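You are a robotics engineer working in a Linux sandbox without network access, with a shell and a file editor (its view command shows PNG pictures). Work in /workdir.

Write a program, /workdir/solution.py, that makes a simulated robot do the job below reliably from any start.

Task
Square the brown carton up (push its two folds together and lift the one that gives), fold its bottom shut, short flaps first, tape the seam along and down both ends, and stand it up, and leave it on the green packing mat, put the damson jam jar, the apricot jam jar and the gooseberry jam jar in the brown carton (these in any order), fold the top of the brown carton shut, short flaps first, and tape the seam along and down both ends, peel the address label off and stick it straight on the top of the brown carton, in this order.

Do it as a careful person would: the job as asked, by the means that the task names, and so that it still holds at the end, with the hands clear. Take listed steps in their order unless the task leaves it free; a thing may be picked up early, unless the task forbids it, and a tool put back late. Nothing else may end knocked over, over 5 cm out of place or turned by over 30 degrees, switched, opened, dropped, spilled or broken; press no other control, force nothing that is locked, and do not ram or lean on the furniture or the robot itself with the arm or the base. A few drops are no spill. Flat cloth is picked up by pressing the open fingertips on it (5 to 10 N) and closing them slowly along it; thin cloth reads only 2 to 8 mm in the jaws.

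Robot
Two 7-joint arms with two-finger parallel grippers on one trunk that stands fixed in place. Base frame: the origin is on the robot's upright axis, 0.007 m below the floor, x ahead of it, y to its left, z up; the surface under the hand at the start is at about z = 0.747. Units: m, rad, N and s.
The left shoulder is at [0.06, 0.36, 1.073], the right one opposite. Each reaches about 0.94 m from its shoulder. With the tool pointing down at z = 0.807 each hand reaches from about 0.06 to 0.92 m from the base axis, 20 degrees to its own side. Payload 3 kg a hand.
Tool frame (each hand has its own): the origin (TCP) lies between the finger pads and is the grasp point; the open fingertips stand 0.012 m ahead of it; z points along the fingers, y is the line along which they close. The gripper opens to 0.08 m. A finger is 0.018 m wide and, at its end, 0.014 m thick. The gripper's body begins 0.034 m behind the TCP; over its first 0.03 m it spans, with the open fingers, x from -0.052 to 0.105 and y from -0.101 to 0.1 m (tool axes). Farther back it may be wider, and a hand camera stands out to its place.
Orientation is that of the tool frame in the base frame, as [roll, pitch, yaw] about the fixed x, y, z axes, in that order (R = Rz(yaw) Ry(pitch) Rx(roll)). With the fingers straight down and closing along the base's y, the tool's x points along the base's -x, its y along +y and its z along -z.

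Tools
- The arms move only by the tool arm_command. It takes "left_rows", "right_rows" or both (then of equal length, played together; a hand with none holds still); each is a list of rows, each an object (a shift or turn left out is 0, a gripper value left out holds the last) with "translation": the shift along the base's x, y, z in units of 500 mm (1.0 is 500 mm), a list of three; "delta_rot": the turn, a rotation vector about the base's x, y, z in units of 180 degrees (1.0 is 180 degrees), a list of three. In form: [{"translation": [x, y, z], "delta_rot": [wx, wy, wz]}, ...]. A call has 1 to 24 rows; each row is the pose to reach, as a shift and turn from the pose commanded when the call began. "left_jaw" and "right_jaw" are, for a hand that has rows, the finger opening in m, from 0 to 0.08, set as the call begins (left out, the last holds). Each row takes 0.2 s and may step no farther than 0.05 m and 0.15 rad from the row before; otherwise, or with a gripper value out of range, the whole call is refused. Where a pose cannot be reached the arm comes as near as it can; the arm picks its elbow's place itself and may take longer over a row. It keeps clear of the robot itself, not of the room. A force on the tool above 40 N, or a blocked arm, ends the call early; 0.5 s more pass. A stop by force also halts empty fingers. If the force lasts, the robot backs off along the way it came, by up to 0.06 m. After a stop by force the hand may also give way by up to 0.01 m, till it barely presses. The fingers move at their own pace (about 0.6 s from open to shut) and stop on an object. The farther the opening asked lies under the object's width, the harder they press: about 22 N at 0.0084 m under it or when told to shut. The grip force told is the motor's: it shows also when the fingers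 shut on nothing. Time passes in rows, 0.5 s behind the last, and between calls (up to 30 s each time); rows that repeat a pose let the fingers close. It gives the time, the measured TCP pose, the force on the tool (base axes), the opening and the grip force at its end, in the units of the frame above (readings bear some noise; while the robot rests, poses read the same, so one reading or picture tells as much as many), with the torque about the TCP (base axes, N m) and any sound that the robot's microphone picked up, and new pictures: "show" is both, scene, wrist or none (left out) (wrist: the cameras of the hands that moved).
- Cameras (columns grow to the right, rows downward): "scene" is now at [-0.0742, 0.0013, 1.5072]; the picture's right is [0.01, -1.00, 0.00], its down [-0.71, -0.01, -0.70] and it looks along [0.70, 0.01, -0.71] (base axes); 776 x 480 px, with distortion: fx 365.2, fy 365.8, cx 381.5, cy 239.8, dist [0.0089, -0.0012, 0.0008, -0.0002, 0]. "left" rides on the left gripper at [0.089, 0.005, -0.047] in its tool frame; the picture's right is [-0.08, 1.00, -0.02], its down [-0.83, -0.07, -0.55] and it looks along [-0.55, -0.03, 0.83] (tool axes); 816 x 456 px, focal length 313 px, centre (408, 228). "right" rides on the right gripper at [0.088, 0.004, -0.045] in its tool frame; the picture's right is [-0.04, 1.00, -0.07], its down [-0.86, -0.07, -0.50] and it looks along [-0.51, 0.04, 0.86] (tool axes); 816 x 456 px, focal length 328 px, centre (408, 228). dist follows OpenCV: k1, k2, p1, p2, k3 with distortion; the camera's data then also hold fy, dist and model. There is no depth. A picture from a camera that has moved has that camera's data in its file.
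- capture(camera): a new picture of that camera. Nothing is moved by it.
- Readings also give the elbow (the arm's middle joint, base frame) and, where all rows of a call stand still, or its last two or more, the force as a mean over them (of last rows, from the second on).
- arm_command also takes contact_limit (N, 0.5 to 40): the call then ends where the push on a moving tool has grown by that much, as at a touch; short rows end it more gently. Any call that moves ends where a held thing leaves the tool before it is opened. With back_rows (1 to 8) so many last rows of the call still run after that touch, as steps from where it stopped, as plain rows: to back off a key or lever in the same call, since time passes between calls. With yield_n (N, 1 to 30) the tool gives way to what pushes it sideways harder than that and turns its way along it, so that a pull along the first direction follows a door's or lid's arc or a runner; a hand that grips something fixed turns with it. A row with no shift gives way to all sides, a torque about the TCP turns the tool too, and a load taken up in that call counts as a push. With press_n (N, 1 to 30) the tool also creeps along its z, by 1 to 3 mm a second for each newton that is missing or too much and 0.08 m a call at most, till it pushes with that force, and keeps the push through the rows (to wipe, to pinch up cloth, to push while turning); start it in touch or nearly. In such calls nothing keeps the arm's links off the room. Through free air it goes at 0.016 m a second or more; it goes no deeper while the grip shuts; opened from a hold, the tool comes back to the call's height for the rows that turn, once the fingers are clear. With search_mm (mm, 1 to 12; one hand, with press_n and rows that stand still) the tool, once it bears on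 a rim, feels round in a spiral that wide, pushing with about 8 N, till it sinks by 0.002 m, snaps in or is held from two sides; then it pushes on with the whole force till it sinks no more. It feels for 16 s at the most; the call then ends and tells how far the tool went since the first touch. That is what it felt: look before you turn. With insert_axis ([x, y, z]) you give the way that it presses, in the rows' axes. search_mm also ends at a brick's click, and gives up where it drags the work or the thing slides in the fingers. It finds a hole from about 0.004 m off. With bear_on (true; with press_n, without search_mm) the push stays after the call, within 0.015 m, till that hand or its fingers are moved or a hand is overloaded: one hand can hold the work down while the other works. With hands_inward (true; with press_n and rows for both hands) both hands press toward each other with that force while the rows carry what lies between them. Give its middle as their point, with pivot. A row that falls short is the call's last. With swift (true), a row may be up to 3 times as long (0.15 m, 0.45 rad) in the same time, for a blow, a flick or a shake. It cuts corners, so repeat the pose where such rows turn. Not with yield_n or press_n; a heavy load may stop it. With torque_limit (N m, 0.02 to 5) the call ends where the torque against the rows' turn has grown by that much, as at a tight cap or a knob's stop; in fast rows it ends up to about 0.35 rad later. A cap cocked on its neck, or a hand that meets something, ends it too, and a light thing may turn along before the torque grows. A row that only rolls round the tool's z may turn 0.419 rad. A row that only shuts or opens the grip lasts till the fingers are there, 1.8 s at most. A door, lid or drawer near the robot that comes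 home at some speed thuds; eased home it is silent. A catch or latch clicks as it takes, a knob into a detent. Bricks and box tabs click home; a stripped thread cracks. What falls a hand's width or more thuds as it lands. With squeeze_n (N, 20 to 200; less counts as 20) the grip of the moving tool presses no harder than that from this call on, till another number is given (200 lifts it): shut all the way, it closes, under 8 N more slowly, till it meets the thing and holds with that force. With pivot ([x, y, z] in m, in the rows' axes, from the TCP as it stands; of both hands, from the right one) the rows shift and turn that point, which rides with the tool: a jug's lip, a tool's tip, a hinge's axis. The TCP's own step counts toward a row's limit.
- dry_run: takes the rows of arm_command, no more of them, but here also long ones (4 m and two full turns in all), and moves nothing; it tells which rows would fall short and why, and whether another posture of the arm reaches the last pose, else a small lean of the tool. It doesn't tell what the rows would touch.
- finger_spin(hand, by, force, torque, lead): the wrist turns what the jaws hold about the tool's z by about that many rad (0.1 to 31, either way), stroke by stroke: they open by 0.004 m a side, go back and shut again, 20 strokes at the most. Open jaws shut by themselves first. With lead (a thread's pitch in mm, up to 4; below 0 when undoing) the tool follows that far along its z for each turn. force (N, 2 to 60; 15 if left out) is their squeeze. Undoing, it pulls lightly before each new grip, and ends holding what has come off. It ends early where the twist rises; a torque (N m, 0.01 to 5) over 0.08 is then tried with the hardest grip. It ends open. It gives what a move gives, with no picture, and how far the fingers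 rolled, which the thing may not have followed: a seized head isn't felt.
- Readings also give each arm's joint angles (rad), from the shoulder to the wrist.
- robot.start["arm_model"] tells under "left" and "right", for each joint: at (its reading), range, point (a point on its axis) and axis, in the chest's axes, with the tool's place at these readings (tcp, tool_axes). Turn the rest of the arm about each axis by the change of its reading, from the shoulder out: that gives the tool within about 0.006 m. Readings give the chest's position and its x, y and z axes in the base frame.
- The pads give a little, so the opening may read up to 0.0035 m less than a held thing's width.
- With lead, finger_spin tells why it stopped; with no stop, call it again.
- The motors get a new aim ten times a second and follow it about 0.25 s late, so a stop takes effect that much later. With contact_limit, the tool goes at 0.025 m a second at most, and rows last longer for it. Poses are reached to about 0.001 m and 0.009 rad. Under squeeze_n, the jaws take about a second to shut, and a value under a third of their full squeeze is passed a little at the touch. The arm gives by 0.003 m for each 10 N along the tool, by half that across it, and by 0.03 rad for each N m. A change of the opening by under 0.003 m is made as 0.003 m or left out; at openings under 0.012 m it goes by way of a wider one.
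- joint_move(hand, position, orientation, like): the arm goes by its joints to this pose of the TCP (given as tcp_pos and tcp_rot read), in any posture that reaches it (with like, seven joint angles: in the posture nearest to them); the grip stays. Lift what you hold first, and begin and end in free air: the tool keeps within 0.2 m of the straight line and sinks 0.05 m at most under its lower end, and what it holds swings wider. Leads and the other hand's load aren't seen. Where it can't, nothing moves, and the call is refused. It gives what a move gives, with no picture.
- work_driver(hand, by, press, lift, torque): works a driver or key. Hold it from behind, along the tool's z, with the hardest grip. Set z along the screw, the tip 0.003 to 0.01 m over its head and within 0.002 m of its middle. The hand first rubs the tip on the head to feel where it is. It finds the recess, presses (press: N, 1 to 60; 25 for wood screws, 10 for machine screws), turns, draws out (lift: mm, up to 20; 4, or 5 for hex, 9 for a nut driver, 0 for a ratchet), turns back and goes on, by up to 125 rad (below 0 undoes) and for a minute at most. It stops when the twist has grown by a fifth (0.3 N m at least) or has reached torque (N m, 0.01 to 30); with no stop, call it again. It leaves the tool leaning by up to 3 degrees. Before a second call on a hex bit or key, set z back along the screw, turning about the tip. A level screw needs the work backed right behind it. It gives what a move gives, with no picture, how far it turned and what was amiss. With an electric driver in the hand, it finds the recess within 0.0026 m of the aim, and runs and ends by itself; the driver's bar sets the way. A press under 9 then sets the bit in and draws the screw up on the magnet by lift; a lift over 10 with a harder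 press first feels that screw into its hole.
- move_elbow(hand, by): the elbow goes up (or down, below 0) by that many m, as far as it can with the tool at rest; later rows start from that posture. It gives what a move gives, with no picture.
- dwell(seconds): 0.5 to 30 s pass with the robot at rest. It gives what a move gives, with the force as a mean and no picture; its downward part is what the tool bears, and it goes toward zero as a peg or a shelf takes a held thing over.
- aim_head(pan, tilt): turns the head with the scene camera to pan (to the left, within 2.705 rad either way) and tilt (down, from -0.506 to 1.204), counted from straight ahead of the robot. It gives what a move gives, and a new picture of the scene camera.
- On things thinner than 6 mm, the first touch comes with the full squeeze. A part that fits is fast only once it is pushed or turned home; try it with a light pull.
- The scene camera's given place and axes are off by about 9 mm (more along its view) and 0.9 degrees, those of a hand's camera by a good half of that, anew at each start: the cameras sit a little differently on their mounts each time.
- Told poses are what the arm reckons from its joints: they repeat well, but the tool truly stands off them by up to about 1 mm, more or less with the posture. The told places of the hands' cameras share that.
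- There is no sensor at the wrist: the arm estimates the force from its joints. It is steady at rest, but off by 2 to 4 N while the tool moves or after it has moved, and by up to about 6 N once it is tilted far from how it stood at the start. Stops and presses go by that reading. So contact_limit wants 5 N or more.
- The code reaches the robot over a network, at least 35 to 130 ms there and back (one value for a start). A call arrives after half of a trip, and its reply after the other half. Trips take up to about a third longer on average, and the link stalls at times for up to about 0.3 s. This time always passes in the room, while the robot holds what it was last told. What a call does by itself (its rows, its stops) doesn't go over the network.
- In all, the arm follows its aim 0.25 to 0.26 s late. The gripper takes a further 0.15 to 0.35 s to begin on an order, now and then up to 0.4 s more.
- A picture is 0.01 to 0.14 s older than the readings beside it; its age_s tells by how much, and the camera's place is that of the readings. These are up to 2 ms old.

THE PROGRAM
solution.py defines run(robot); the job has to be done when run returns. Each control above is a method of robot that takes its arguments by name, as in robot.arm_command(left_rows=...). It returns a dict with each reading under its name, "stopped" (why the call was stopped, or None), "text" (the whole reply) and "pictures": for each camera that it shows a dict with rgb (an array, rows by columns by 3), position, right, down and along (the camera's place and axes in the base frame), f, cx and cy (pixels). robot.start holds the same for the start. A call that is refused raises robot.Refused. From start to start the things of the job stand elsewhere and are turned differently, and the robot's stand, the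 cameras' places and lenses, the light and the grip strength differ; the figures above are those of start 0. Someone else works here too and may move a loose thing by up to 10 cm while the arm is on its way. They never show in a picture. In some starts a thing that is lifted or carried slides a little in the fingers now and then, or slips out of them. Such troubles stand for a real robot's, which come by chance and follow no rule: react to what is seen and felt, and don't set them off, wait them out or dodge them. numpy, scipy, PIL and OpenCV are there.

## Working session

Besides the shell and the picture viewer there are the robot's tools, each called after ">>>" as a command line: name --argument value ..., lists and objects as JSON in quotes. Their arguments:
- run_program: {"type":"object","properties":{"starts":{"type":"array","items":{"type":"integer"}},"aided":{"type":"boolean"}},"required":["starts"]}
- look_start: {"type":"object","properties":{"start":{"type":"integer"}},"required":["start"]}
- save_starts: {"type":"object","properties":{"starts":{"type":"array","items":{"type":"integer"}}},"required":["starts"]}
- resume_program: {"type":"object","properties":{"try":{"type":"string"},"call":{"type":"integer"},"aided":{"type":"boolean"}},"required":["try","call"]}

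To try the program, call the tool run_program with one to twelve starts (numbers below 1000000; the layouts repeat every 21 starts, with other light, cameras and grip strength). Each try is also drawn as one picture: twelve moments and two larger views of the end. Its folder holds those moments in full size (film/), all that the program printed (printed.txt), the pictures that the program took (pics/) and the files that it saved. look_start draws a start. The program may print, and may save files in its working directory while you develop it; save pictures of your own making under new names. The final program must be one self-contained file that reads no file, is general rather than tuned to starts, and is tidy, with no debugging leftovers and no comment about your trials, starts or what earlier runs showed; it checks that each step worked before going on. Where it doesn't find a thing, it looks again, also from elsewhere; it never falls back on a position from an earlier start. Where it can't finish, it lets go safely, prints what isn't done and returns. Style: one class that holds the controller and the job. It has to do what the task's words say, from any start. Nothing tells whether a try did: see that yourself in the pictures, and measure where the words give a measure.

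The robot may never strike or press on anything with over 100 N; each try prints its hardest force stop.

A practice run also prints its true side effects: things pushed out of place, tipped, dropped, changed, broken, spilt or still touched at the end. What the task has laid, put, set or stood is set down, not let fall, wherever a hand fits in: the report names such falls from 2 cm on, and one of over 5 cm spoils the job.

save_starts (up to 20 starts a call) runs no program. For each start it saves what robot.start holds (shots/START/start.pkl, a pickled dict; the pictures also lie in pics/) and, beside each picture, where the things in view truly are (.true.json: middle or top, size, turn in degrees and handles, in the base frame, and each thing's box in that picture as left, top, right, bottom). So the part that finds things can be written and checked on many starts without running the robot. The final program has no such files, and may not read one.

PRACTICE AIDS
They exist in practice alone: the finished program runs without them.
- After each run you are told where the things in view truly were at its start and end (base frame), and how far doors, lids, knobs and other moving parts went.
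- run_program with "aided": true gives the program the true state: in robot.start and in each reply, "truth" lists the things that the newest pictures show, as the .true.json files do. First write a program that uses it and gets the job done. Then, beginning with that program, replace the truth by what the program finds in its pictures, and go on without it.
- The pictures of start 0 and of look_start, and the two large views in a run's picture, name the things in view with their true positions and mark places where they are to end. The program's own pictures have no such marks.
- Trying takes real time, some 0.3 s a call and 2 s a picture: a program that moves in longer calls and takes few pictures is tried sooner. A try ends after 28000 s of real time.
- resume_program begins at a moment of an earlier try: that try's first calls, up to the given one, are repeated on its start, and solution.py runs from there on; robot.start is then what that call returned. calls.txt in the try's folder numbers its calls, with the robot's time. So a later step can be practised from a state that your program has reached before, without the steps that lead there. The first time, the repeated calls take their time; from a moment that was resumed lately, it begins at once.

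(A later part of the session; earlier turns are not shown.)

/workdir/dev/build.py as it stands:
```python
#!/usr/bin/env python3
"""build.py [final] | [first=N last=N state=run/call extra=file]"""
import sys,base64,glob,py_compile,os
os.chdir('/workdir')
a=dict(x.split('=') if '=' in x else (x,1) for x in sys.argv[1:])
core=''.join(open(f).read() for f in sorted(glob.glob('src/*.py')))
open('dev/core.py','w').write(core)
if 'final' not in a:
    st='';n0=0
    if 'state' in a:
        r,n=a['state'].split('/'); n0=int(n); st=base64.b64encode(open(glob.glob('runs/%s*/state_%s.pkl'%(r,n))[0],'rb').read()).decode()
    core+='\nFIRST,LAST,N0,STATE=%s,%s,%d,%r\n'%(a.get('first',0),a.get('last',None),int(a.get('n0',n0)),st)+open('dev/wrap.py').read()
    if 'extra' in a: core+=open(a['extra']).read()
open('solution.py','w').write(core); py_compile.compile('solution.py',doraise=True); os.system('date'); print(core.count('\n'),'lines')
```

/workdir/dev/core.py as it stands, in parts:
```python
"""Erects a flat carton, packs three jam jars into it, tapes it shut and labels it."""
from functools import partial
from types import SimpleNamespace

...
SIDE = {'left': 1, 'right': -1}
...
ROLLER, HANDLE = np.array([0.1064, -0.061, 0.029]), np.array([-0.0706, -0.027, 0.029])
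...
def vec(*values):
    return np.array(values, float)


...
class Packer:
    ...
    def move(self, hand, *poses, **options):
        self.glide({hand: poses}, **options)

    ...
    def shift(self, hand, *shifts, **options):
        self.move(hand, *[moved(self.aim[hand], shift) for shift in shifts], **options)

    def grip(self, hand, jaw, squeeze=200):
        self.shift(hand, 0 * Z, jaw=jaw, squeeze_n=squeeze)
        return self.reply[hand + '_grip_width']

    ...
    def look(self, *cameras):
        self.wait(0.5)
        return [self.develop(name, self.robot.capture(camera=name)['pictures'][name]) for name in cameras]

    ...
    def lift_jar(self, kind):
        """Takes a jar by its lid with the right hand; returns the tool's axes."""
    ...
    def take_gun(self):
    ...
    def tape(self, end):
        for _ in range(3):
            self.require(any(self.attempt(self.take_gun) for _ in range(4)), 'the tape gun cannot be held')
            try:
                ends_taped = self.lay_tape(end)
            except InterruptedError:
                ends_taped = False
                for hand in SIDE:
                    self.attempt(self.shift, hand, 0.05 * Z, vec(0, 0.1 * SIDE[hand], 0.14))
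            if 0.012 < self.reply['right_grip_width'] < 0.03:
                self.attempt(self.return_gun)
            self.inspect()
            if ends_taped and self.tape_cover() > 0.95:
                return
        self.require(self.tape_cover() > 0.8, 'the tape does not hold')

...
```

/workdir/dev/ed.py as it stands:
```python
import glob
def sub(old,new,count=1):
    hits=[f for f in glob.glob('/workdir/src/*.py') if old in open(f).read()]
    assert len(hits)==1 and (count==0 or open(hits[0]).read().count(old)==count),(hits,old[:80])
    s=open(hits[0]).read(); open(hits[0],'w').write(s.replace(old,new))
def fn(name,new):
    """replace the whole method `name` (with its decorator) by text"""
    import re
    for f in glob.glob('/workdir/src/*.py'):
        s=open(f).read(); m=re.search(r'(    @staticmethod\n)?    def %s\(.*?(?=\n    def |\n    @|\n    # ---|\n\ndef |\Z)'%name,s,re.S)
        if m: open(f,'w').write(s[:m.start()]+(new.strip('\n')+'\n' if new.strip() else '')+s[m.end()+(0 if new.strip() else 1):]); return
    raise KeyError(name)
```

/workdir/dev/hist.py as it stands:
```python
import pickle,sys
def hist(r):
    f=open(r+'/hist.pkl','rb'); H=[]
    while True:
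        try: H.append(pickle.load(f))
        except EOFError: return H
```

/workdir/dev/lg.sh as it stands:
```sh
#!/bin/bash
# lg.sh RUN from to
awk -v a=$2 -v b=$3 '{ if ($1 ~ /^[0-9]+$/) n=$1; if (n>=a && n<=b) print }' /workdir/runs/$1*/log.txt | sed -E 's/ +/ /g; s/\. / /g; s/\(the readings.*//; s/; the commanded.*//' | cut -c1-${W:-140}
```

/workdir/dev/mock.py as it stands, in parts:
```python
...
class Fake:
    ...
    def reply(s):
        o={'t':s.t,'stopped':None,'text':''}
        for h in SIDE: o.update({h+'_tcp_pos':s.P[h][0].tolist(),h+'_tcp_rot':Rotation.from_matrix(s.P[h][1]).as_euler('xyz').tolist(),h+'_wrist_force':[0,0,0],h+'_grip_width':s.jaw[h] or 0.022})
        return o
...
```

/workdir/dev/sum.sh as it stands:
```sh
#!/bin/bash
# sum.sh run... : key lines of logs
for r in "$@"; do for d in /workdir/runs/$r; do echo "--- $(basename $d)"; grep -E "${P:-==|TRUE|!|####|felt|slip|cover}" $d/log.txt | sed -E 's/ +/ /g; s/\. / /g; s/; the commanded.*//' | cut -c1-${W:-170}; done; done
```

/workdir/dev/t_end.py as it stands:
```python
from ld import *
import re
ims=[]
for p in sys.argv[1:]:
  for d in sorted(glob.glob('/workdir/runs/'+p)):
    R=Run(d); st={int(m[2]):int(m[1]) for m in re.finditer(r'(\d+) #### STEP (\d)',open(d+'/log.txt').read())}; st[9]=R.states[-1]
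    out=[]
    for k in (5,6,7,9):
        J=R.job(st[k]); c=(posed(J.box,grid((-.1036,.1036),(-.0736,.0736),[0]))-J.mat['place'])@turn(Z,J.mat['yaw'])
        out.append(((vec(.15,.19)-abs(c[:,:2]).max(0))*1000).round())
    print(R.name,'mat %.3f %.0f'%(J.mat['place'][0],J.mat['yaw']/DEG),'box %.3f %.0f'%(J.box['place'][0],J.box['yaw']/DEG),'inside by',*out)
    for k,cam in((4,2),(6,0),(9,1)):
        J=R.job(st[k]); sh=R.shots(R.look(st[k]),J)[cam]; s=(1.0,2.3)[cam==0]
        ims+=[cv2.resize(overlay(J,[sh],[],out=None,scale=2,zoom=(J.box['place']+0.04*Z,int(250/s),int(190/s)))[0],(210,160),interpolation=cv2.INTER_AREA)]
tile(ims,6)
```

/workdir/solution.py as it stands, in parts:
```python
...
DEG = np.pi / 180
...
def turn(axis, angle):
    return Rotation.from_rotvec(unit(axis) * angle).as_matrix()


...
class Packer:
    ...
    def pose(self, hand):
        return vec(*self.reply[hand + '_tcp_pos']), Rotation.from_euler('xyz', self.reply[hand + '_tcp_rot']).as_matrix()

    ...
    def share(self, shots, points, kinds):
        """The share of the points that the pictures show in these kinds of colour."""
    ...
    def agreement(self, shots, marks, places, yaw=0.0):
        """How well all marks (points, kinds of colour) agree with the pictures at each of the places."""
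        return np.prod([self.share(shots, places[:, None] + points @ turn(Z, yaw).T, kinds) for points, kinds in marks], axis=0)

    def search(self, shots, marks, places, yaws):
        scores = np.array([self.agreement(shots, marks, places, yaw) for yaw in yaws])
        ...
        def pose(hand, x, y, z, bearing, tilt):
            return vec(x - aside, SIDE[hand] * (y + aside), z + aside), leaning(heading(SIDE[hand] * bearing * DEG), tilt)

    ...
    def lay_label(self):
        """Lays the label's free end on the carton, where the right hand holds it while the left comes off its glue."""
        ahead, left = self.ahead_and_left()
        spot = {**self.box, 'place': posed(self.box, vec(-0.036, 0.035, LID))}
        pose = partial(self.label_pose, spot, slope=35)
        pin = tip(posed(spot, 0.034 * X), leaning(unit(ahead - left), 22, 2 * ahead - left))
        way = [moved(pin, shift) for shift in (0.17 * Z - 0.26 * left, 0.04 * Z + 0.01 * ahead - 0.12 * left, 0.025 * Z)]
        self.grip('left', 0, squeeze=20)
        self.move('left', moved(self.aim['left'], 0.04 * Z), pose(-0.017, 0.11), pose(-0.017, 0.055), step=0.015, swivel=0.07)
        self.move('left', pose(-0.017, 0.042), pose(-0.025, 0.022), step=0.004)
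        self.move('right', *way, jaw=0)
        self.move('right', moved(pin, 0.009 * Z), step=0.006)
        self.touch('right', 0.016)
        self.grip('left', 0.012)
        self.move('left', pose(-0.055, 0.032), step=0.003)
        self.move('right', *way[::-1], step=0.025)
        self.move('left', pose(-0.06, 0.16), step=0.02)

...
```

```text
truly, at the start (base frame, m): green packing mat top [0.702, -0.071, 0.73], turned -95.0 degrees; damson jam jar middle [0.834, -0.315, 0.762], turned 130.0 degrees; brown carton inside top [0.665, 0.051, 0.804], turned -114.0 degrees; apricot jam jar middle [0.629, -0.287, 0.762], turned 12.0 degrees; gooseberry jam jar middle [0.745, -0.276, 0.762], turned -61.0 degrees; address label middle [0.75, 0.24, 0.805], turned -65.0 degrees; brown carton left bottom flap middle [0.643, 0.094, 0.738], turned to 0.0 degrees (shut 90.0, open 0.0); brown carton front bottom flap middle [0.627, 0.068, 0.732], turned to 0.0 degrees (shut 90.0, open 0.0); brown carton left wall middle [0.716, 0.061, 0.738], turned to 2.0 degrees (shut 90.0, open 0.0); brown carton back bottom flap middle [0.571, -0.06, 0.741], turned to 0.0 degrees (shut 90.0, open 0.0); label feeder middle [0.786, 0.256, 0.768], turned -65.0 degrees; brown carton right bottom flap middle [0.562, -0.09, 0.734], turned to -0.0 degrees (shut 90.0, open 0.0); brown carton left top flap middle [0.789, 0.029, 0.738], turned to 0.0 degrees (shut 90.0, open 0.0); brown carton back wall middle [0.647, -0.094, 0.741], turned to 178.0 degrees (shut 90.0, open 0.0); brown carton front top flap middle [0.781, 0.0, 0.732], turned to 0.0 degrees (shut 90.0, open 0.0); brown carton right wall middle [0.635, -0.122, 0.734], turned to 2.0 degrees (shut 90.0, open 0.0)
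truly, at the end (base frame, m): brown carton middle [0.671, 0.01, 0.78], turned -4.0 degrees; address label middle [0.633, -0.027, 0.83], turned -94.0 degrees; brown carton back top flap middle [0.665, -0.098, 0.828], turned to 90.2 degrees (shut 90.0, open 0.0); brown carton front top flap middle [0.669, -0.026, 0.828], turned to 90.2 degrees (shut 90.0, open 0.0); brown carton back wall middle [0.663, -0.134, 0.78], turned to 90.4 degrees (shut 90.0, open 0.0); brown carton left top flap middle [0.601, -0.058, 0.825], turned to 89.9 degrees (shut 90.0, open 0.0); label feeder middle [0.786, 0.256, 0.768], turned -65.0 degrees; brown carton right top flap middle [0.733, -0.066, 0.825], turned to 89.9 degrees (shut 90.0, open 0.0); red tape gun middle [0.677, -0.482, 0.759], turned 6.0 degrees; brown carton left wall middle [0.565, -0.056, 0.78], turned to 89.6 degrees (shut 90.0, open 0.0); brown carton right wall middle [0.768, -0.068, 0.78], turned to 89.6 degrees (shut 90.0, open 0.0)
truly, parts that move: brown carton left bottom flap turns from 90 (shut) to 0 (open) degrees: 0 at the start, 0 to 150.7 on the way, 89.7 at the end; brown carton front bottom flap turns from 90 (shut) to 0 (open) degrees: 0 at the start, 0 to 90.4 on the way, 90 at the end; brown carton left wall turns from 90 (shut) to 0 (open) degrees: 2 at the start, 2 to 135 on the way, 89.6 at the end; brown carton back bottom flap turns from 90 (shut) to 0 (open) degrees: 0 at the start, -0.4 to 90.4 on the way, 90 at the end; brown carton right bottom flap turns from 90 (shut) to 0 (open) degrees: -0 at the start, -0 to 149.6 on the way, 89.7 at the end; brown carton left top flap turns from 90 (shut) to 0 (open) degrees: 0 at the start, -104.8 to 90 on the way, 89.9 at the end; brown carton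 back wall turns from 90 (shut) to 0 (open) degrees: 178 at the start, 45 to 178 on the way, 90.4 at the end; brown carton front top flap turns from 90 (shut) to 0 (open) degrees: 0 at the start, -103.3 to 90.3 on the way, 90.2 at the end
The carton is packed, taped and labelled.

start 135: the program ran to its end; ended at 950 s after 563 calls; force stops 0; side effects: none; picture: runs/074_start135/film.png
truly, at the start (base frame, m): brown carton middle [0.683, -0.007, 0.74], turned -84.0 degrees; green packing mat top [0.713, -0.11, 0.738], turned -94.0 degrees; damson jam jar middle [0.548, -0.326, 0.77], turned -116.0 degrees; brown carton inside top [0.641, -0.012, 0.812], turned -84.0 degrees; apricot jam jar middle [0.641, -0.34, 0.77], turned -97.0 degrees; gooseberry jam jar middle [0.726, -0.354, 0.77], turned 58.0 degrees; address label middle [0.719, 0.229, 0.814], turned -131.0 degrees; label feeder middle [0.748, 0.203, 0.776], turned -131.0 degrees; brown carton right bottom flap middle [0.621, -0.185, 0.743], turned to -0.0 degrees (shut 90.0, open 0.0); red tape gun middle [0.715, -0.502, 0.767], turned 58.0 degrees; brown carton back bottom flap middle [0.614, -0.155, 0.749], turned to 0.0 degrees (shut 90.0, open 0.0); brown carton left bottom flap middle [0.6, 0.014, 0.747], turned to 0.0 degrees (shut 90.0, open 0.0); brown carton left wall middle [0.68, 0.023, 0.747], turned to 2.0 degrees (shut 90.0, open 0.0); brown carton front bottom flap middle [0.6, -0.016, 0.74], turned to 0.0 degrees (shut 90.0, open 0.0); brown carton right wall middle [0.701, -0.176, 0.743], turned to 2.0 degrees (shut 90.0, open 0.0); brown carton left top flap middle [0.759, 0.031, 0.747], turned to 0.0 degrees (shut 90.0, open 0.0)
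truly, at the end (base frame, m): brown carton middle [0.684, -0.031, 0.788], turned -1.0 degrees; address label middle [0.646, -0.067, 0.838], turned -92.0 degrees; brown carton front top flap middle [0.683, -0.066, 0.836], turned to 90.2 degrees (shut 90.0, open 0.0); brown carton back top flap middle [0.684, -0.139, 0.836], turned to 90.2 degrees (shut 90.0, open 0.0); label feeder middle [0.748, 0.203, 0.776], turned -131.0 degrees; brown carton back wall middle [0.683, -0.174, 0.788], turned to 90.9 degrees (shut 90.0, open 0.0); brown carton left top flap middle [0.617, -0.101, 0.833], turned to 89.9 degrees (shut 90.0, open 0.0); red tape gun middle [0.715, -0.501, 0.767], turned 59.0 degrees; brown carton right top flap middle [0.75, -0.105, 0.833], turned to 89.9 degrees (shut 90.0, open 0.0); brown carton left wall middle [0.582, -0.1, 0.788], turned to 89.1 degrees (shut 90.0, open 0.0); brown carton right wall middle [0.785, -0.105, 0.788], turned to 89.1 degrees (shut 90.0, open 0.0)
truly, parts that move: brown carton right bottom flap turns from 90 (shut) to 0 (open) degrees: -0 at the start, -0 to 150.8 on the way, 89.7 at the end; brown carton back bottom flap turns from 90 (shut) to 0 (open) degrees: 0 at the start, -0.3 to 90.4 on the way, 90 at the end; brown carton left bottom flap turns from 90 (shut) to 0 (open) degrees: 0 at the start, 0 to 151 on the way, 89.7 at the end; brown carton left wall turns from 90 (shut) to 0 (open) degrees: 2 at the start, 2 to 135 on the way, 89.1 at the end; brown carton front bottom flap turns from 90 (shut) to 0 (open) degrees: 0 at the start, 0 to 90.4 on the way, 90 at the end; brown carton right wall turns from 90 (shut) to 0 (open) degrees: 2 at the start, 2 to 135 on the way, 89.1 at the end; brown carton left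 top flap turns from 90 (shut) to 0 (open) degrees: 0 at the start, -105.1 to 90.1 on the way, 89.9 at the end; brown carton back wall turns from 90 (shut) to 0 (open) degrees: 178 at the start, 45 to 178 on the way, 90.9 at the end
The carton is packed, taped and labelled.

start 137: the program ran to its end; ended at 1025 s after 615 calls; force stops 0; side effects: none; picture: runs/074_start137/film.png
truly, at the start (base frame, m): brown carton middle [0.696, 0.057, 0.739], turned -99.0 degrees; green packing mat top [0.732, -0.029, 0.737], turned -93.0 degrees; damson jam jar middle [0.572, -0.25, 0.769], turned 46.0 degrees; brown carton inside top [0.654, 0.064, 0.811], turned -99.0 degrees; apricot jam jar middle [0.682, -0.257, 0.769], turned -90.0 degrees; gooseberry jam jar middle [0.752, -0.269, 0.769], turned -86.0 degrees; address label middle [0.678, 0.269, 0.812], turned -93.0 degrees; label feeder middle [0.717, 0.267, 0.775], turned -93.0 degrees; brown carton left bottom flap middle [0.622, 0.1, 0.745], turned to 0.0 degrees (shut 90.0, open 0.0); brown carton front bottom flap middle [0.613, 0.071, 0.739], turned to 0.0 degrees (shut 90.0, open 0.0); brown carton left wall middle [0.701, 0.087, 0.745], turned to 2.0 degrees (shut 90.0, open 0.0); brown carton left top flap middle [0.78, 0.074, 0.745], turned to 0.0 degrees (shut 90.0, open 0.0); brown carton right bottom flap middle [0.589, -0.097, 0.742], turned to -0.0 degrees (shut 90.0, open 0.0); brown carton front top flap middle [0.779, 0.044, 0.739], turned to 0.0 degrees (shut 90.0, open 0.0); brown carton back bottom flap middle [0.59, -0.067, 0.748], turned to 0.0 degrees (shut 90.0, open 0.0); brown carton right wall middle [0.668, -0.111, 0.742], turned to 2.0 degrees (shut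 90.0, open 0.0)
truly, at the end (base frame, m): brown carton middle [0.7, -0.003, 0.787], turned -3.0 degrees; green packing mat top [0.732, -0.029, 0.737], turned -93.0 degrees; address label middle [0.662, -0.038, 0.837], turned -93.0 degrees; brown carton back top flap middle [0.696, -0.111, 0.835], turned to 90.2 degrees (shut 90.0, open 0.0); brown carton front top flap middle [0.698, -0.038, 0.835], turned to 90.2 degrees (shut 90.0, open 0.0); label feeder middle [0.717, 0.267, 0.775], turned -93.0 degrees; brown carton back wall middle [0.694, -0.146, 0.787], turned to 91.0 degrees (shut 90.0, open 0.0); red tape gun middle [0.765, -0.396, 0.766], turned 0.0 degrees; brown carton left top flap middle [0.631, -0.07, 0.832], turned to 89.9 degrees (shut 90.0, open 0.0); brown carton right top flap middle [0.763, -0.079, 0.832], turned to 89.9 degrees (shut 90.0, open 0.0); brown carton left wall middle [0.595, -0.069, 0.787], turned to 89.0 degrees (shut 90.0, open 0.0); brown carton right wall middle [0.799, -0.08, 0.787], turned to 89.0 degrees (shut 90.0, open 0.0)
truly, parts that move: brown carton left bottom flap turns from 90 (shut) to 0 (open) degrees: 0 at the start, 0 to 155 on the way, 89.7 at the end; brown carton front bottom flap turns from 90 (shut) to 0 (open) degrees: 0 at the start, 0 to 90.5 on the way, 90 at the end; brown carton left wall turns from 90 (shut) to 0 (open) degrees: 2 at the start, 2 to 135 on the way, 89 at the end; brown carton left top flap turns from 90 (shut) to 0 (open) degrees: 0 at the start, -104.3 to 90 on the way, 89.9 at the end; brown carton right bottom flap turns from 90 (shut) to 0 (open) degrees: -0 at the start, -0 to 147.6 on the way, 89.7 at the end; brown carton front top flap turns from 90 (shut) to 0 (open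) degrees: 0 at the start, -102.5 to 90.3 on the way, 90.2 at the end; brown carton back bottom flap turns from 90 (shut) to 0 (open) degrees: 0 at the start, -0.5 to 90.5 on the way, 90 at the end; brown carton right wall turns from 90 (shut) to 0 (open) degrees: 2 at the start, 2 to 135 on the way, 89 at the end
The carton is packed, taped and labelled.

start 138: the program ran to its end; ended at 984 s after 574 calls; force stops 0; side effects: none; picture: runs/074_start138/film.png
truly, at the start (base frame, m): brown carton middle [0.687, -0.117, 0.734], turned -68.0 degrees; green packing mat top [0.744, -0.14, 0.732], turned -95.0 degrees; damson jam jar middle [0.619, -0.431, 0.764], turned -97.0 degrees; brown carton inside top [0.648, -0.132, 0.806], turned -68.0 degrees; apricot jam jar middle [0.742, -0.388, 0.764], turned -30.0 degrees; gooseberry jam jar middle [0.871, -0.391, 0.764], turned 118.0 degrees; address label middle [0.646, 0.184, 0.807], turned -124.0 degrees; brown carton back bottom flap middle [0.66, -0.278, 0.743], turned to 0.0 degrees (shut 90.0, open 0.0); brown carton right bottom flap middle [0.675, -0.304, 0.736], turned to -0.0 degrees (shut 90.0, open 0.0); label feeder middle [0.679, 0.162, 0.77], turned -124.0 degrees; brown carton back wall middle [0.738, -0.247, 0.743], turned to 178.0 degrees (shut 90.0, open 0.0); brown carton front bottom flap middle [0.609, -0.147, 0.734], turned to 0.0 degrees (shut 90.0, open 0.0); brown carton left bottom flap middle [0.602, -0.118, 0.74], turned to 0.0 degrees (shut 90.0, open 0.0); brown carton left wall middle [0.676, -0.089, 0.74], turned to 2.0 degrees (shut 90.0, open 0.0); brown carton left top flap middle [0.75, -0.059, 0.74], turned to 0.0 degrees (shut 90.0, open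 0.0); red tape gun middle [0.815, -0.526, 0.761], turned 1.0 degrees
truly, at the end (base frame, m): brown carton middle [0.715, -0.072, 0.782], turned -3.0 degrees; address label middle [0.679, -0.106, 0.832], turned -95.0 degrees; label feeder middle [0.679, 0.162, 0.77], turned -124.0 degrees; brown carton front top flap middle [0.713, -0.108, 0.83], turned to 90.2 degrees (shut 90.0, open 0.0); brown carton back top flap middle [0.709, -0.18, 0.83], turned to 90.2 degrees (shut 90.0, open 0.0); brown carton back wall middle [0.707, -0.216, 0.782], turned to 90.2 degrees (shut 90.0, open 0.0); brown carton left top flap middle [0.645, -0.14, 0.826], turned to 89.9 degrees (shut 90.0, open 0.0); brown carton right top flap middle [0.777, -0.148, 0.826], turned to 89.9 degrees (shut 90.0, open 0.0); red tape gun middle [0.816, -0.528, 0.761], turned 1.0 degrees; brown carton left wall middle [0.609, -0.138, 0.782], turned to 89.8 degrees (shut 90.0, open 0.0); brown carton right wall middle [0.813, -0.15, 0.782], turned to 89.8 degrees (shut 90.0, open 0.0)
truly, parts that move: brown carton back bottom flap turns from 90 (shut) to 0 (open) degrees: 0 at the start, -0.3 to 90.4 on the way, 90 at the end; brown carton right bottom flap turns from 90 (shut) to 0 (open) degrees: -0 at the start, -0 to 150.3 on the way, 89.7 at the end; brown carton back wall turns from 90 (shut) to 0 (open) degrees: 178 at the start, 45 to 178 on the way, 90.2 at the end; brown carton front bottom flap turns from 90 (shut) to 0 (open) degrees: 0 at the start, 0 to 90.4 on the way, 90 at the end; brown carton left bottom flap turns from 90 (shut) to 0 (open) degrees: 0 at the start, 0 to 150.9 on the way, 89.7 at the end; brown carton left wall turns from 90 (shut) to 0 (open) degrees: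 2 at the start, 2 to 135 on the way, 89.8 at the end; brown carton left top flap turns from 90 (shut) to 0 (open) degrees: 0 at the start, -105.9 to 90.2 on the way, 89.9 at the end; brown carton back top flap turns from 90 (shut) to 0 (open) degrees: 0 at the start, -102.4 to 90.3 on the way, 90.2 at the end
The carton is packed, taped and labelled.

start 139: the program ran to its end; ended at 960 s after 571 calls; force stops 0; side effects: none; picture: runs/074_start139/film.png
truly, at the start (base frame, m): brown carton middle [0.692, 0.072, 0.743], turned -82.0 degrees; green packing mat top [0.759, -0.04, 0.741], turned -83.0 degrees; damson jam jar middle [0.62, -0.248, 0.774], turned -72.0 degrees; brown carton inside top [0.65, 0.066, 0.815], turned -82.0 degrees; apricot jam jar middle [0.717, -0.283, 0.774], turned -155.0 degrees; gooseberry jam jar middle [0.797, -0.26, 0.774], turned -98.0 degrees; address label middle [0.657, 0.245, 0.816], turned -83.0 degrees; label feeder middle [0.696, 0.25, 0.779], turned -83.0 degrees; brown carton left bottom flap middle [0.609, 0.091, 0.749], turned to 0.0 degrees (shut 90.0, open 0.0); brown carton left wall middle [0.688, 0.102, 0.749], turned to 2.0 degrees (shut 90.0, open 0.0); brown carton front bottom flap middle [0.609, 0.06, 0.743], turned to 0.0 degrees (shut 90.0, open 0.0); brown carton left top flap middle [0.767, 0.113, 0.749], turned to 0.0 degrees (shut 90.0, open 0.0); brown carton front top flap middle [0.775, 0.084, 0.743], turned to 0.0 degrees (shut 90.0, open 0.0); brown carton right bottom flap middle [0.637, -0.108, 0.745], turned to -0.0 degrees (shut 90.0, open 0.0); brown carton back bottom flap middle [0.629, -0.078, 0.752], turned to 0.0 degrees (shut 90.0, open 0.0); red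 tape gun middle [0.851, -0.417, 0.77], turned 62.0 degrees
truly, at the end (base frame, m): brown carton middle [0.742, -0.019, 0.791], turned -9.0 degrees; green packing mat top [0.759, -0.04, 0.741], turned -83.0 degrees; address label middle [0.702, -0.051, 0.841], turned -99.0 degrees; brown carton back top flap middle [0.726, -0.126, 0.839], turned to 90.2 degrees (shut 90.0, open 0.0); label feeder middle [0.696, 0.25, 0.779], turned -83.0 degrees; brown carton front top flap middle [0.736, -0.054, 0.839], turned to 90.2 degrees (shut 90.0, open 0.0); brown carton back wall middle [0.72, -0.161, 0.791], turned to 90.3 degrees (shut 90.0, open 0.0); brown carton left top flap middle [0.666, -0.08, 0.835], turned to 89.9 degrees (shut 90.0, open 0.0); brown carton right top flap middle [0.796, -0.1, 0.835], turned to 89.9 degrees (shut 90.0, open 0.0); red tape gun middle [0.852, -0.417, 0.77], turned 62.0 degrees; brown carton left wall middle [0.63, -0.074, 0.791], turned to 89.7 degrees (shut 90.0, open 0.0); brown carton right wall middle [0.832, -0.105, 0.791], turned to 89.7 degrees (shut 90.0, open 0.0)
truly, parts that move: brown carton left bottom flap turns from 90 (shut) to 0 (open) degrees: 0 at the start, 0 to 149.6 on the way, 89.7 at the end; brown carton left wall turns from 90 (shut) to 0 (open) degrees: 2 at the start, 2 to 135 on the way, 89.7 at the end; brown carton front bottom flap turns from 90 (shut) to 0 (open) degrees: 0 at the start, 0 to 90.4 on the way, 90 at the end; brown carton left top flap turns from 90 (shut) to 0 (open) degrees: 0 at the start, -104.5 to 90 on the way, 89.9 at the end; brown carton front top flap turns from 90 (shut) to 0 (open) degrees: 0 at the start, -102.7 to 90.3 on the way, 90.2 at the end; brown carton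 right bottom flap turns from 90 (shut) to 0 (open) degrees: -0 at the start, -0 to 151.9 on the way, 89.7 at the end; brown carton back bottom flap turns from 90 (shut) to 0 (open) degrees: 0 at the start, -0.5 to 90.4 on the way, 90 at the end; brown carton right wall turns from 90 (shut) to 0 (open) degrees: 2 at the start, 2 to 135 on the way, 89.7 at the end
The carton is packed, taped and labelled.

start 140: the program ran to its end; ended at 1040 s after 619 calls; force stops 0; side effects: none; picture: runs/074_start140/film.png
truly, at the start (base frame, m): green packing mat top [0.742, 0.028, 0.747], turned -84.0 degrees; damson jam jar middle [0.662, -0.191, 0.779], turned -125.0 degrees; brown carton inside top [0.743, 0.186, 0.821], turned -172.0 degrees; apricot jam jar middle [0.66, -0.336, 0.779], turned 88.0 degrees; gooseberry jam jar middle [0.853, -0.18, 0.779], turned -105.0 degrees; address label middle [0.648, 0.315, 0.822], turned -78.0 degrees; brown carton right bottom flap middle [0.569, 0.199, 0.751], turned to -0.0 degrees (shut 90.0, open 0.0); brown carton back bottom flap middle [0.598, 0.207, 0.758], turned to 0.0 degrees (shut 90.0, open 0.0); brown carton right wall middle [0.58, 0.12, 0.751], turned to 2.0 degrees (shut 90.0, open 0.0); brown carton back wall middle [0.61, 0.125, 0.758], turned to 178.0 degrees (shut 90.0, open 0.0); label feeder middle [0.687, 0.324, 0.785], turned -78.0 degrees; brown carton right top flap middle [0.592, 0.041, 0.751], turned to -0.0 degrees (shut 90.0, open 0.0); brown carton back top flap middle [0.622, 0.042, 0.758], turned to 0.0 degrees (shut 90.0, open 0.0); brown carton front bottom flap middle [0.737, 0.227, 0.749], turned to 0.0 degrees (shut 90.0, open 0.0); brown carton left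 bottom flap middle [0.767, 0.228, 0.755], turned to 0.0 degrees (shut 90.0, open 0.0); red tape gun middle [0.857, -0.361, 0.776], turned 3.0 degrees
truly, at the end (base frame, m): brown carton middle [0.727, 0.008, 0.797], turned -6.0 degrees; green packing mat top [0.742, 0.028, 0.747], turned -84.0 degrees; address label middle [0.69, -0.025, 0.847], turned -96.0 degrees; brown carton back top flap middle [0.717, -0.1, 0.845], turned to 90.2 degrees (shut 90.0, open 0.0); brown carton front top flap middle [0.723, -0.028, 0.845], turned to 90.2 degrees (shut 90.0, open 0.0); brown carton back wall middle [0.714, -0.135, 0.797], turned to 90.9 degrees (shut 90.0, open 0.0); label feeder middle [0.687, 0.324, 0.785], turned -78.0 degrees; brown carton left top flap middle [0.655, -0.056, 0.841], turned to 89.8 degrees (shut 90.0, open 0.0); brown carton right top flap middle [0.786, -0.071, 0.841], turned to 89.8 degrees (shut 90.0, open 0.0); red tape gun middle [0.86, -0.359, 0.776], turned 0.0 degrees; brown carton left wall middle [0.619, -0.053, 0.797], turned to 89.1 degrees (shut 90.0, open 0.0); brown carton right wall middle [0.822, -0.075, 0.797], turned to 89.1 degrees (shut 90.0, open 0.0)
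truly, parts that move: brown carton right bottom flap turns from 90 (shut) to 0 (open) degrees: -0 at the start, -0 to 149 on the way, 89.7 at the end; brown carton back bottom flap turns from 90 (shut) to 0 (open) degrees: 0 at the start, -0.2 to 90.5 on the way, 90 at the end; brown carton right wall turns from 90 (shut) to 0 (open) degrees: 2 at the start, 2 to 135 on the way, 89.1 at the end; brown carton back wall turns from 90 (shut) to 0 (open) degrees: 178 at the start, 45 to 178 on the way, 90.9 at the end; brown carton right top flap turns from 90 (shut) to 0 (open) degrees: -0 at the start, -0.1 to 90 on the way, 89.8 at the end; brown carton back top flap turns from 90 (shut) to 0 (open) degrees: 0 at the start, -103.2 to 90.3 on the way, 90.2 at the end; brown carton front bottom flap turns from 90 (shut) to 0 (open) degrees: 0 at the start, 0 to 90.5 on the way, 90 at the end; brown carton left bottom flap turns from 90 (shut) to 0 (open) degrees: 0 at the start, 0 to 153.7 on the way, 89.7 at the end
The carton is packed, taped and labelled.
```

```bash
cd /workdir/dev; cp -r ../src src_074; P='!|ends F|cover 0' ./sum.sh '074_*' | grep -B1 -v '^---' | grep -v '^--$'; export OMP_NUM_THREADS=1; python t_end.py '074_*' | cut -c1-120
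```

```text
--- 074_start131
26 t39 lift_jar<park_jar:818 R[ 0.559 -0.145 0.824] F[-1 -1 0] w0.0192 ! stopped in row 5 (right hand): the held thing left the tool
26 !! SNAG stopped in row 5 (right hand): the held thing left the tool
--- 074_start132
454 t771 take_gun<act:1085 R[ 0.764 -0.475 0.921] F[ 1 -2 0] w0.0000 ! heard: thud stopped in row 10 (right hand): the held thing left the tool
454 !! SNAG stopped in row 10 (right hand): the held thing left the tool
--- 074_start135
40 t66 lift_jar<park_jar:819 R[ 0.638 -0.341 0.879] F[ 0 -1 -1] w0.0000 ! stopped in row 4 (right hand): the held thing left the tool
40 !! SNAG stopped in row 4 (right hand): the held thing left the tool
074_start126 mat 0.712 -5 box 0.674 -1 inside by [10. 88.] [ 8. 87.] [ 6. 88.] [ 5. 88.]
074_start128 mat 0.754 -5 box 0.725 -5 inside by [17. 75.] [16. 76.] [13. 78.] [13. 78.]
074_start129 mat 0.711 -3 box 0.674 -0 inside by [11. 85.] [10. 84.] [ 7. 84.] [ 8. 84.]
074_start130 mat 0.737 0 box 0.704 -5 inside by [13. 63.] [12. 62.] [ 7. 58.] [ 7. 58.]
074_start131 mat 0.722 0 box 0.688 -5 inside by [11. 16.] [10. 16.] [ 5. 14.] [ 5. 14.]
074_start132 mat 0.725 -1 box 0.690 -4 inside by [15. 82.] [14. 82.] [ 9. 79.] [ 9. 79.]
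074_start134 mat 0.701 -5 box 0.666 -4 inside by [ 14. 105.] [ 12. 105.] [  9. 108.] [  9. 108.]
074_start135 mat 0.714 -4 box 0.683 -1 inside by [ 14. 103.] [ 14. 104.] [ 11. 106.] [ 11. 106.]
074_start137 mat 0.732 -3 box 0.696 -3 inside by [17. 70.] [15. 69.] [12. 69.] [13. 69.]
074_start138 mat 0.744 -5 box 0.711 -3 inside by [ 14. 108.] [ 15. 107.] [ 12. 108.] [ 12. 107.]
074_start139 mat 0.759 6 box 0.730 -9 inside by [ 3. 49.] [ 1. 48.] [-3. 46.] [-3. 46.]
074_start140 mat 0.743 6 box 0.721 -6 inside by [5. 8.] [5. 8.] [2. 6.] [2. 7.]
```

View /workdir/pics/m.png

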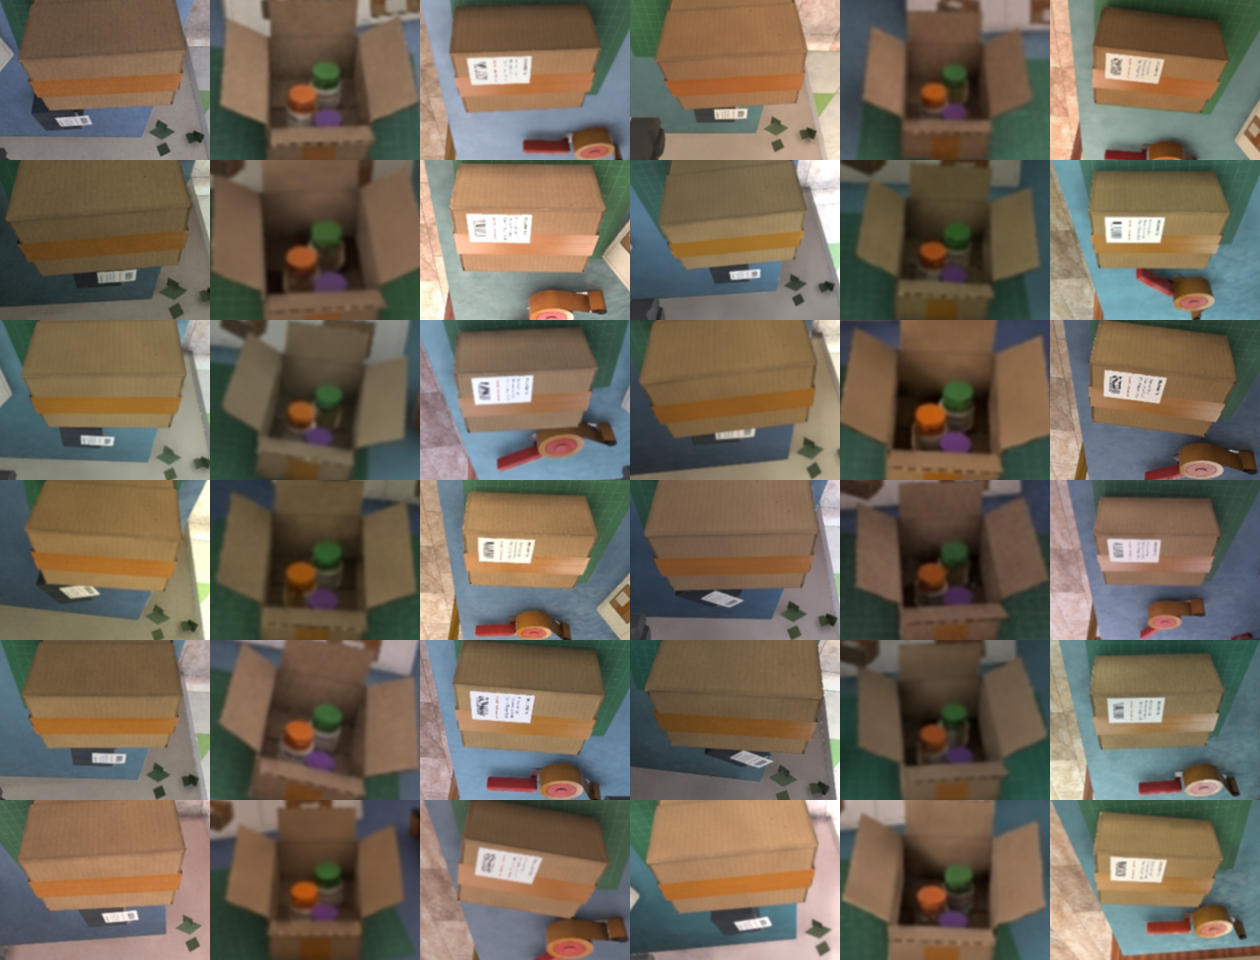

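```bash
cd /workdir/dev; export OMP_NUM_THREADS=1; python - <<'E'
from hist import hist
import glob
lo=99; hi=0
for d in sorted(glob.glob('/workdir/runs/07[14]_*')):
    for o in hist(d):
        if o['call']=='capture': continue
        if 'left the tool' in str(o['stopped']): print(d[-12:],o['right_grip_width'],o['right_gripper_force'])
        if o['who'].startswith(('park_jar','return_gun')) and 0.012<o['right_grip_width']<0.046: lo=min(lo,o['right_gripper_force'])
        if o['left_grip_width']>0.012: hi=max(hi,o['left_gripper_force'])
print('least when holding',lo,'most of open left hand',hi)
E
cat > _e.py <<'E'
from ed import *
sub("from functools import partial\n","from contextlib import suppress\nfrom functools import partial\n")
fn('let_go','''
    def carries(self, hand):
        return self.reply[hand + '_grip_width'] > 0.012 and self.reply[hand + '_gripper_force'] > 12

    def let_go(self):
        """Lowers what is carried till it rests, eases the fingers open and draws the hands out and up."""
        if self.carries('right'):
            with suppress(InterruptedError):
                self.shift('right', (self.table + HANDLE[2] - self.aim['right'][0][2]) * Z, step=0.005, contact_limit=10)
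        for hand in SIDE:
            place, axes = self.aim[hand]
            back = place - 0.02 * axes[:, 2]
            with suppress(InterruptedError):
                self.grip(hand, min(self.reply[hand + '_grip_width'] + 0.014, 0.08))
                self.move(hand, (back, axes), (vec(*back[:2], max(back[2], self.table + 0.28)), axes), step=0.015)
''')
sub("if 0.012 < self.reply['right_grip_width'] < 0.03:","if self.carries('right'):")
E
python _e.py; diff -r src_074 ../src; W=100 ./lg.sh 074_start126 24 29
cat > x_g.py <<'E'
def custom(d):
    d.let_go()
    d.take_gun()
    d.let_go()
E
```

```text
071_start114 0.0 16.3
071_start116 0.0 19.8
071_start121 0.032 0.0
071_start123 0.0 20.6
074_start131 0.0192 0.0
074_start132 0.0 23.1
074_start135 0.0 20.1
least when holding 20.4 most of open left hand 2.2
diff -r src_074/a_head.py ../src/a_head.py
1a2
> from contextlib import suppress
diff -r src_074/b_move.py ../src/b_move.py
134a135,137
>     def carries(self, hand):
>         return self.reply[hand + '_grip_width'] > 0.012 and self.reply[hand + '_gripper_force'] > 12
> 
136c139,142
<         """Eases the fingers open and draws the hands out and up."""
---
>         """Lowers what is carried till it rests, eases the fingers open and draws the hands out and up."""
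>         if self.carries('right'):
>             with suppress(InterruptedError):
>                 self.shift('right', (self.table + HANDLE[2] - self.aim['right'][0][2]) * Z, step=0.005, contact_limit=10)
140c146
<             try:
---
>             with suppress(InterruptedError):
143,144d148
<             except InterruptedError:
<                 continue
diff -r src_074/d_job.py ../src/d_job.py
553c553
<             if 0.012 < self.reply['right_grip_width'] < 0.03:
---
>             if self.carries('right'):
24 t42 home_in<home_in:681 R[ 0.552 -0.331 0.921] F[1 0 0] w0.0619 
25 t44 swing<hover:260 R[ 0.576 -0.4 0.966] F[0 1 0] w0.0619 
26 t46 hover<home_in:812 R[ 0.576 -0.4 0.862] F[ 1 2 -1] w0.0619 
27 t47 wait<look:212 L[0.64 0.24 1.08] F[ 0 -1 -1] w0.0799 R[ 0.576 -0.4 0.862] F[ 1 2 -1] w0.0619 
 homed apricot jar [ 0.575 -0.398 0.81 ] 0.0 0.83 []
```

```bash
cd /workdir/dev; cat > x_g.py <<'E'
def custom(d):
    d.lift_jar('lime')
    d.shift('right',0.08*Z)
    d.let_go()
    d.take_gun()
    d.let_go()
    d.look('scene')
E
./build.py state=074_start126/18 extra=dev/x_g.py
```

```text
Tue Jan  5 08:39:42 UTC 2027
1519 lines
```

>>> resume_program --try "074_start126" --call 18

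```text
start 126: the program ran to its end; ended at 85 s after 40 calls; force stops 0; side effects: none; picture: runs/075_start126/film.png
truly, at the start (base frame, m): brown carton middle [0.743, -0.018, 0.749], turned -99.0 degrees; green packing mat top [0.713, -0.044, 0.747], turned -95.0 degrees; damson jam jar middle [0.518, -0.104, 0.779], turned 65.0 degrees; brown carton inside top [0.701, -0.011, 0.82], turned -99.0 degrees; apricot jam jar middle [0.553, -0.331, 0.779], turned 151.0 degrees; gooseberry jam jar middle [0.771, -0.297, 0.779], turned -94.0 degrees; address label middle [0.778, 0.288, 0.822], turned -85.0 degrees; brown carton right bottom flap middle [0.636, -0.173, 0.751], turned to -0.0 degrees (shut 90.0, open 0.0); brown carton left bottom flap middle [0.669, 0.025, 0.755], turned to 0.0 degrees (shut 90.0, open 0.0); brown carton back bottom flap middle [0.637, -0.142, 0.757], turned to 0.0 degrees (shut 90.0, open 0.0); brown carton front bottom flap middle [0.66, -0.004, 0.749], turned to 0.0 degrees (shut 90.0, open 0.0); brown carton right wall middle [0.715, -0.186, 0.751], turned to 2.0 degrees (shut 90.0, open 0.0); brown carton left wall middle [0.748, 0.012, 0.755], turned to 2.0 degrees (shut 90.0, open 0.0); brown carton back wall middle [0.72, -0.156, 0.757], turned to 178.0 degrees (shut 90.0, open 0.0); label feeder middle [0.818, 0.292, 0.784], turned -85.0 degrees; brown carton left top flap middle [0.827, -0.002, 0.755], turned to 0.0 degrees (shut 90.0, open 0.0)
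truly, at the end (base frame, m): brown carton middle [0.743, -0.018, 0.749], turned -99.0 degrees; green packing mat top [0.713, -0.044, 0.747], turned -95.0 degrees; damson jam jar middle [0.518, -0.104, 0.779], turned 65.0 degrees; brown carton inside top [0.701, -0.011, 0.82], turned -99.0 degrees; apricot jam jar middle [0.553, -0.331, 0.779], turned 151.0 degrees; gooseberry jam jar middle [0.702, -0.318, 0.779], turned -96.0 degrees; address label middle [0.778, 0.288, 0.822], turned -85.0 degrees; red tape gun middle [0.785, -0.431, 0.776], turned -13.0 degrees; brown carton right top flap middle [0.794, -0.199, 0.751], turned to -0.0 degrees (shut 90.0, open 0.0); label feeder middle [0.818, 0.292, 0.784], turned -85.0 degrees; brown carton back top flap middle [0.803, -0.17, 0.757], turned to 0.0 degrees (shut 90.0, open 0.0); brown carton back wall middle [0.72, -0.156, 0.757], turned to 178.0 degrees (shut 90.0, open 0.0); brown carton right bottom flap middle [0.636, -0.173, 0.751], turned to -0.0 degrees (shut 90.0, open 0.0); brown carton back bottom flap middle [0.637, -0.142, 0.757], turned to 0.0 degrees (shut 90.0, open 0.0); brown carton left bottom flap middle [0.669, 0.025, 0.755], turned to 0.0 degrees (shut 90.0, open 0.0); pectin box middle [1.073, -0.628, 0.806], turned -88.0 degrees
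truly, parts that move: brown carton right bottom flap turns from 90 (shut) to 0 (open) degrees: -0 at the start, -0 to -0 on the way, -0 at the end; brown carton left bottom flap turns from 90 (shut) to 0 (open) degrees: 0 at the start, 0 to 0 on the way, 0 at the end; brown carton back bottom flap turns from 90 (shut) to 0 (open) degrees: 0 at the start, 0 to 0 on the way, 0 at the end; brown carton front bottom flap turns from 90 (shut) to 0 (open) degrees: 0 at the start, 0 to 0 on the way, 0 at the end; brown carton right wall turns from 90 (shut) to 0 (open) degrees: 2 at the start, 2 to 2 on the way, 2 at the end; brown carton left wall turns from 90 (shut) to 0 (open) degrees: 2 at the start, 2 to 2 on the way, 2 at the end; brown carton back wall turns from 90 (shut) to 0 (open) degrees: 178 at the start, 178 to 178 on the way, 178 at the end; brown carton left top flap turns from 90 (shut) to 0 (open) degrees: 0 at the start, 0 to 0 on the way, 0 at the end
```

```bash
cd /workdir/dev; W=130 ./lg.sh 075 18 700 | grep -E "let_go|!|####"
```

```text
35 t45 let_go<custom:281 R[ 0.703 -0.318 0.867] F[ 1 1 -2] w0.0401 
36 t48 let_go<custom:281 R[ 0.704 -0.318 0.806] F[ 1 -1 0] w0.0401 
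37 t49 grip<let_go:205 L[0.64 0.241 1.08 ] F[ 1 -1 -2] w0.0799 
38 t51 let_go<custom:287 L[0.64 0.246 1.1 ] F[ 0 0 -4] w0.0799 
39 t52 grip<let_go:205 R[ 0.703 -0.317 0.806] F[2 0 0] w0.0542 
40 t56 let_go<custom:287 R[ 0.703 -0.318 1.029] F[ 1 0 -1] w0.0542 
51 t75 let_go<custom:281 R[ 0.746 -0.441 0.808] F[ 2 2 -4] w0.0220 
52 t77 let_go<custom:281 R[ 0.746 -0.44 0.778] F[ 1 3 -4] w0.0220 
53 t77 grip<let_go:205 L[0.64 0.245 1.099] F[ 0 -1 -2] w0.0799 
54 t79 let_go<custom:287 L[0.64 0.25 1.119] F[ 0 0 -2] w0.0799 
55 t80 grip<let_go:205 R[ 0.746 -0.44 0.778] F[1 3 0] w0.0360 
56 t84 let_go<custom:287 R[ 0.74 -0.44 1.029] F[ 2 2 -1] w0.0360 
58 #### END t85 cpu 3
```

```bash
cd /workdir/dev; ./build.py final; cd ..; awk 'length>124{print FILENAME": "FNR": "length}' solution.py; grep -n -i -E "print\(|open\(|truth|pickle|debug|TODO|start [0-9]|imwrite|trial " solution.py; grep -n "#" solution.py | grep -v -- '----'; python - <<'E'
import ast,re
s=open('solution.py').read(); t=ast.parse(s)
names=[n.name for n in ast.walk(t) if isinstance(n,ast.FunctionDef)]+[x.id for n in t.body if isinstance(n,ast.Assign) for x in ast.walk(n.targets[0]) if isinstance(x,ast.Name)]
print('unused:',[n for n in set(names) if len(re.findall(r'\b%s\b'%n,s))<2])
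E
grep -n -A1 "self.overview = shots, dict" solution.py
```

```text
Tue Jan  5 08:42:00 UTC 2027
1403 lines
solution.py: 357: 128
solution.py: 1341: 126
577:            sound = [k for k, trial in trials.items() if 0 < trial['angle'] < 2.2 and abs(trial['flaps']).max() < 1.9]
1397:                print(f'Not done ({trouble}):', ', '.join(name for name, _ in steps[index:]))
1399:        print('The carton is packed, taped and labelled.')
13:SHOULDER = np.array([0.06, -0.36, 1.073])  # the right one; the left arm is its mirror image
17:# Colours as (log red/green, log green/blue), and the RGB weights that set a colour off from its surroundings.
25:# The carton's inner measures, and how far its flaps' creases lie from its middle.
30:# For each stance: the carton's axes (lengthwise, across, toward its top) and the height of its 'place'.
36:TABLE = (-0.22, 0.4), (-0.68, 0.68)  # how far it reaches from the mat's middle
37:JAR, JAR_GRIP, FEEDER = 0.063, 0.057, 0.075  # heights
38:LEG = 0.013, 0.03, 0.046  # how far down the carton's ends the tape is pressed on
39:# The tape gun's axes: from its handle to its roller, to the roll's side, off its side plate; origin under the roll.
515:            # The slot between the upper layer's flaps tells the carton's bottom from its top.
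1108:        # With its handle's end propped against the hand, the gun droops as it sinks in the fingers.
unused: ['__init__']
510:            self.overview = shots, dict(place=found['place'] + WIDTH / 2 * heading(yaw + np.pi / 2), yaw=yaw,
511-                                      angle=2 * DEG, flaps=np.zeros((2, 4)), stance='lying')
```

```bash
cd /workdir/dev; sed -n '357p;1341p' ../solution.py; cat > _e.py <<'E'
from ed import *
sub("""yaw=yaw,
                                      angle=2 * DEG,""","""yaw=yaw,
                                        angle=2 * DEG,""")
sub("""        return np.prod([self.share(shots, places[:, None] + points @ turn(Z, yaw).T, kinds) for points, kinds in marks], axis=0)
""","""        return np.prod([self.share(shots, places[:, None] + points @ turn(Z, yaw).T, kinds)
                        for points, kinds in marks], axis=0)
""")
sub("""pose(-0.017, 0.11), pose(-0.017, 0.055), step=0.015, swivel=0.07)""","""pose(-0.017, 0.11), pose(-0.017, 0.055),
                  step=0.015, swivel=0.07)""")
E
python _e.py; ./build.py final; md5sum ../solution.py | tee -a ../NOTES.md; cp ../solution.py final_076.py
```

```text
        return np.prod([self.share(shots, places[:, None] + points @ turn(Z, yaw).T, kinds) for points, kinds in marks], axis=0)
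        self.move('left', moved(self.aim['left'], 0.04 * Z), pose(-0.017, 0.11), pose(-0.017, 0.055), step=0.015, swivel=0.07)
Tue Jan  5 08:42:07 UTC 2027
1405 lines
43e566b2c05e0cb643f5a67662389d63  ../solution.py
```

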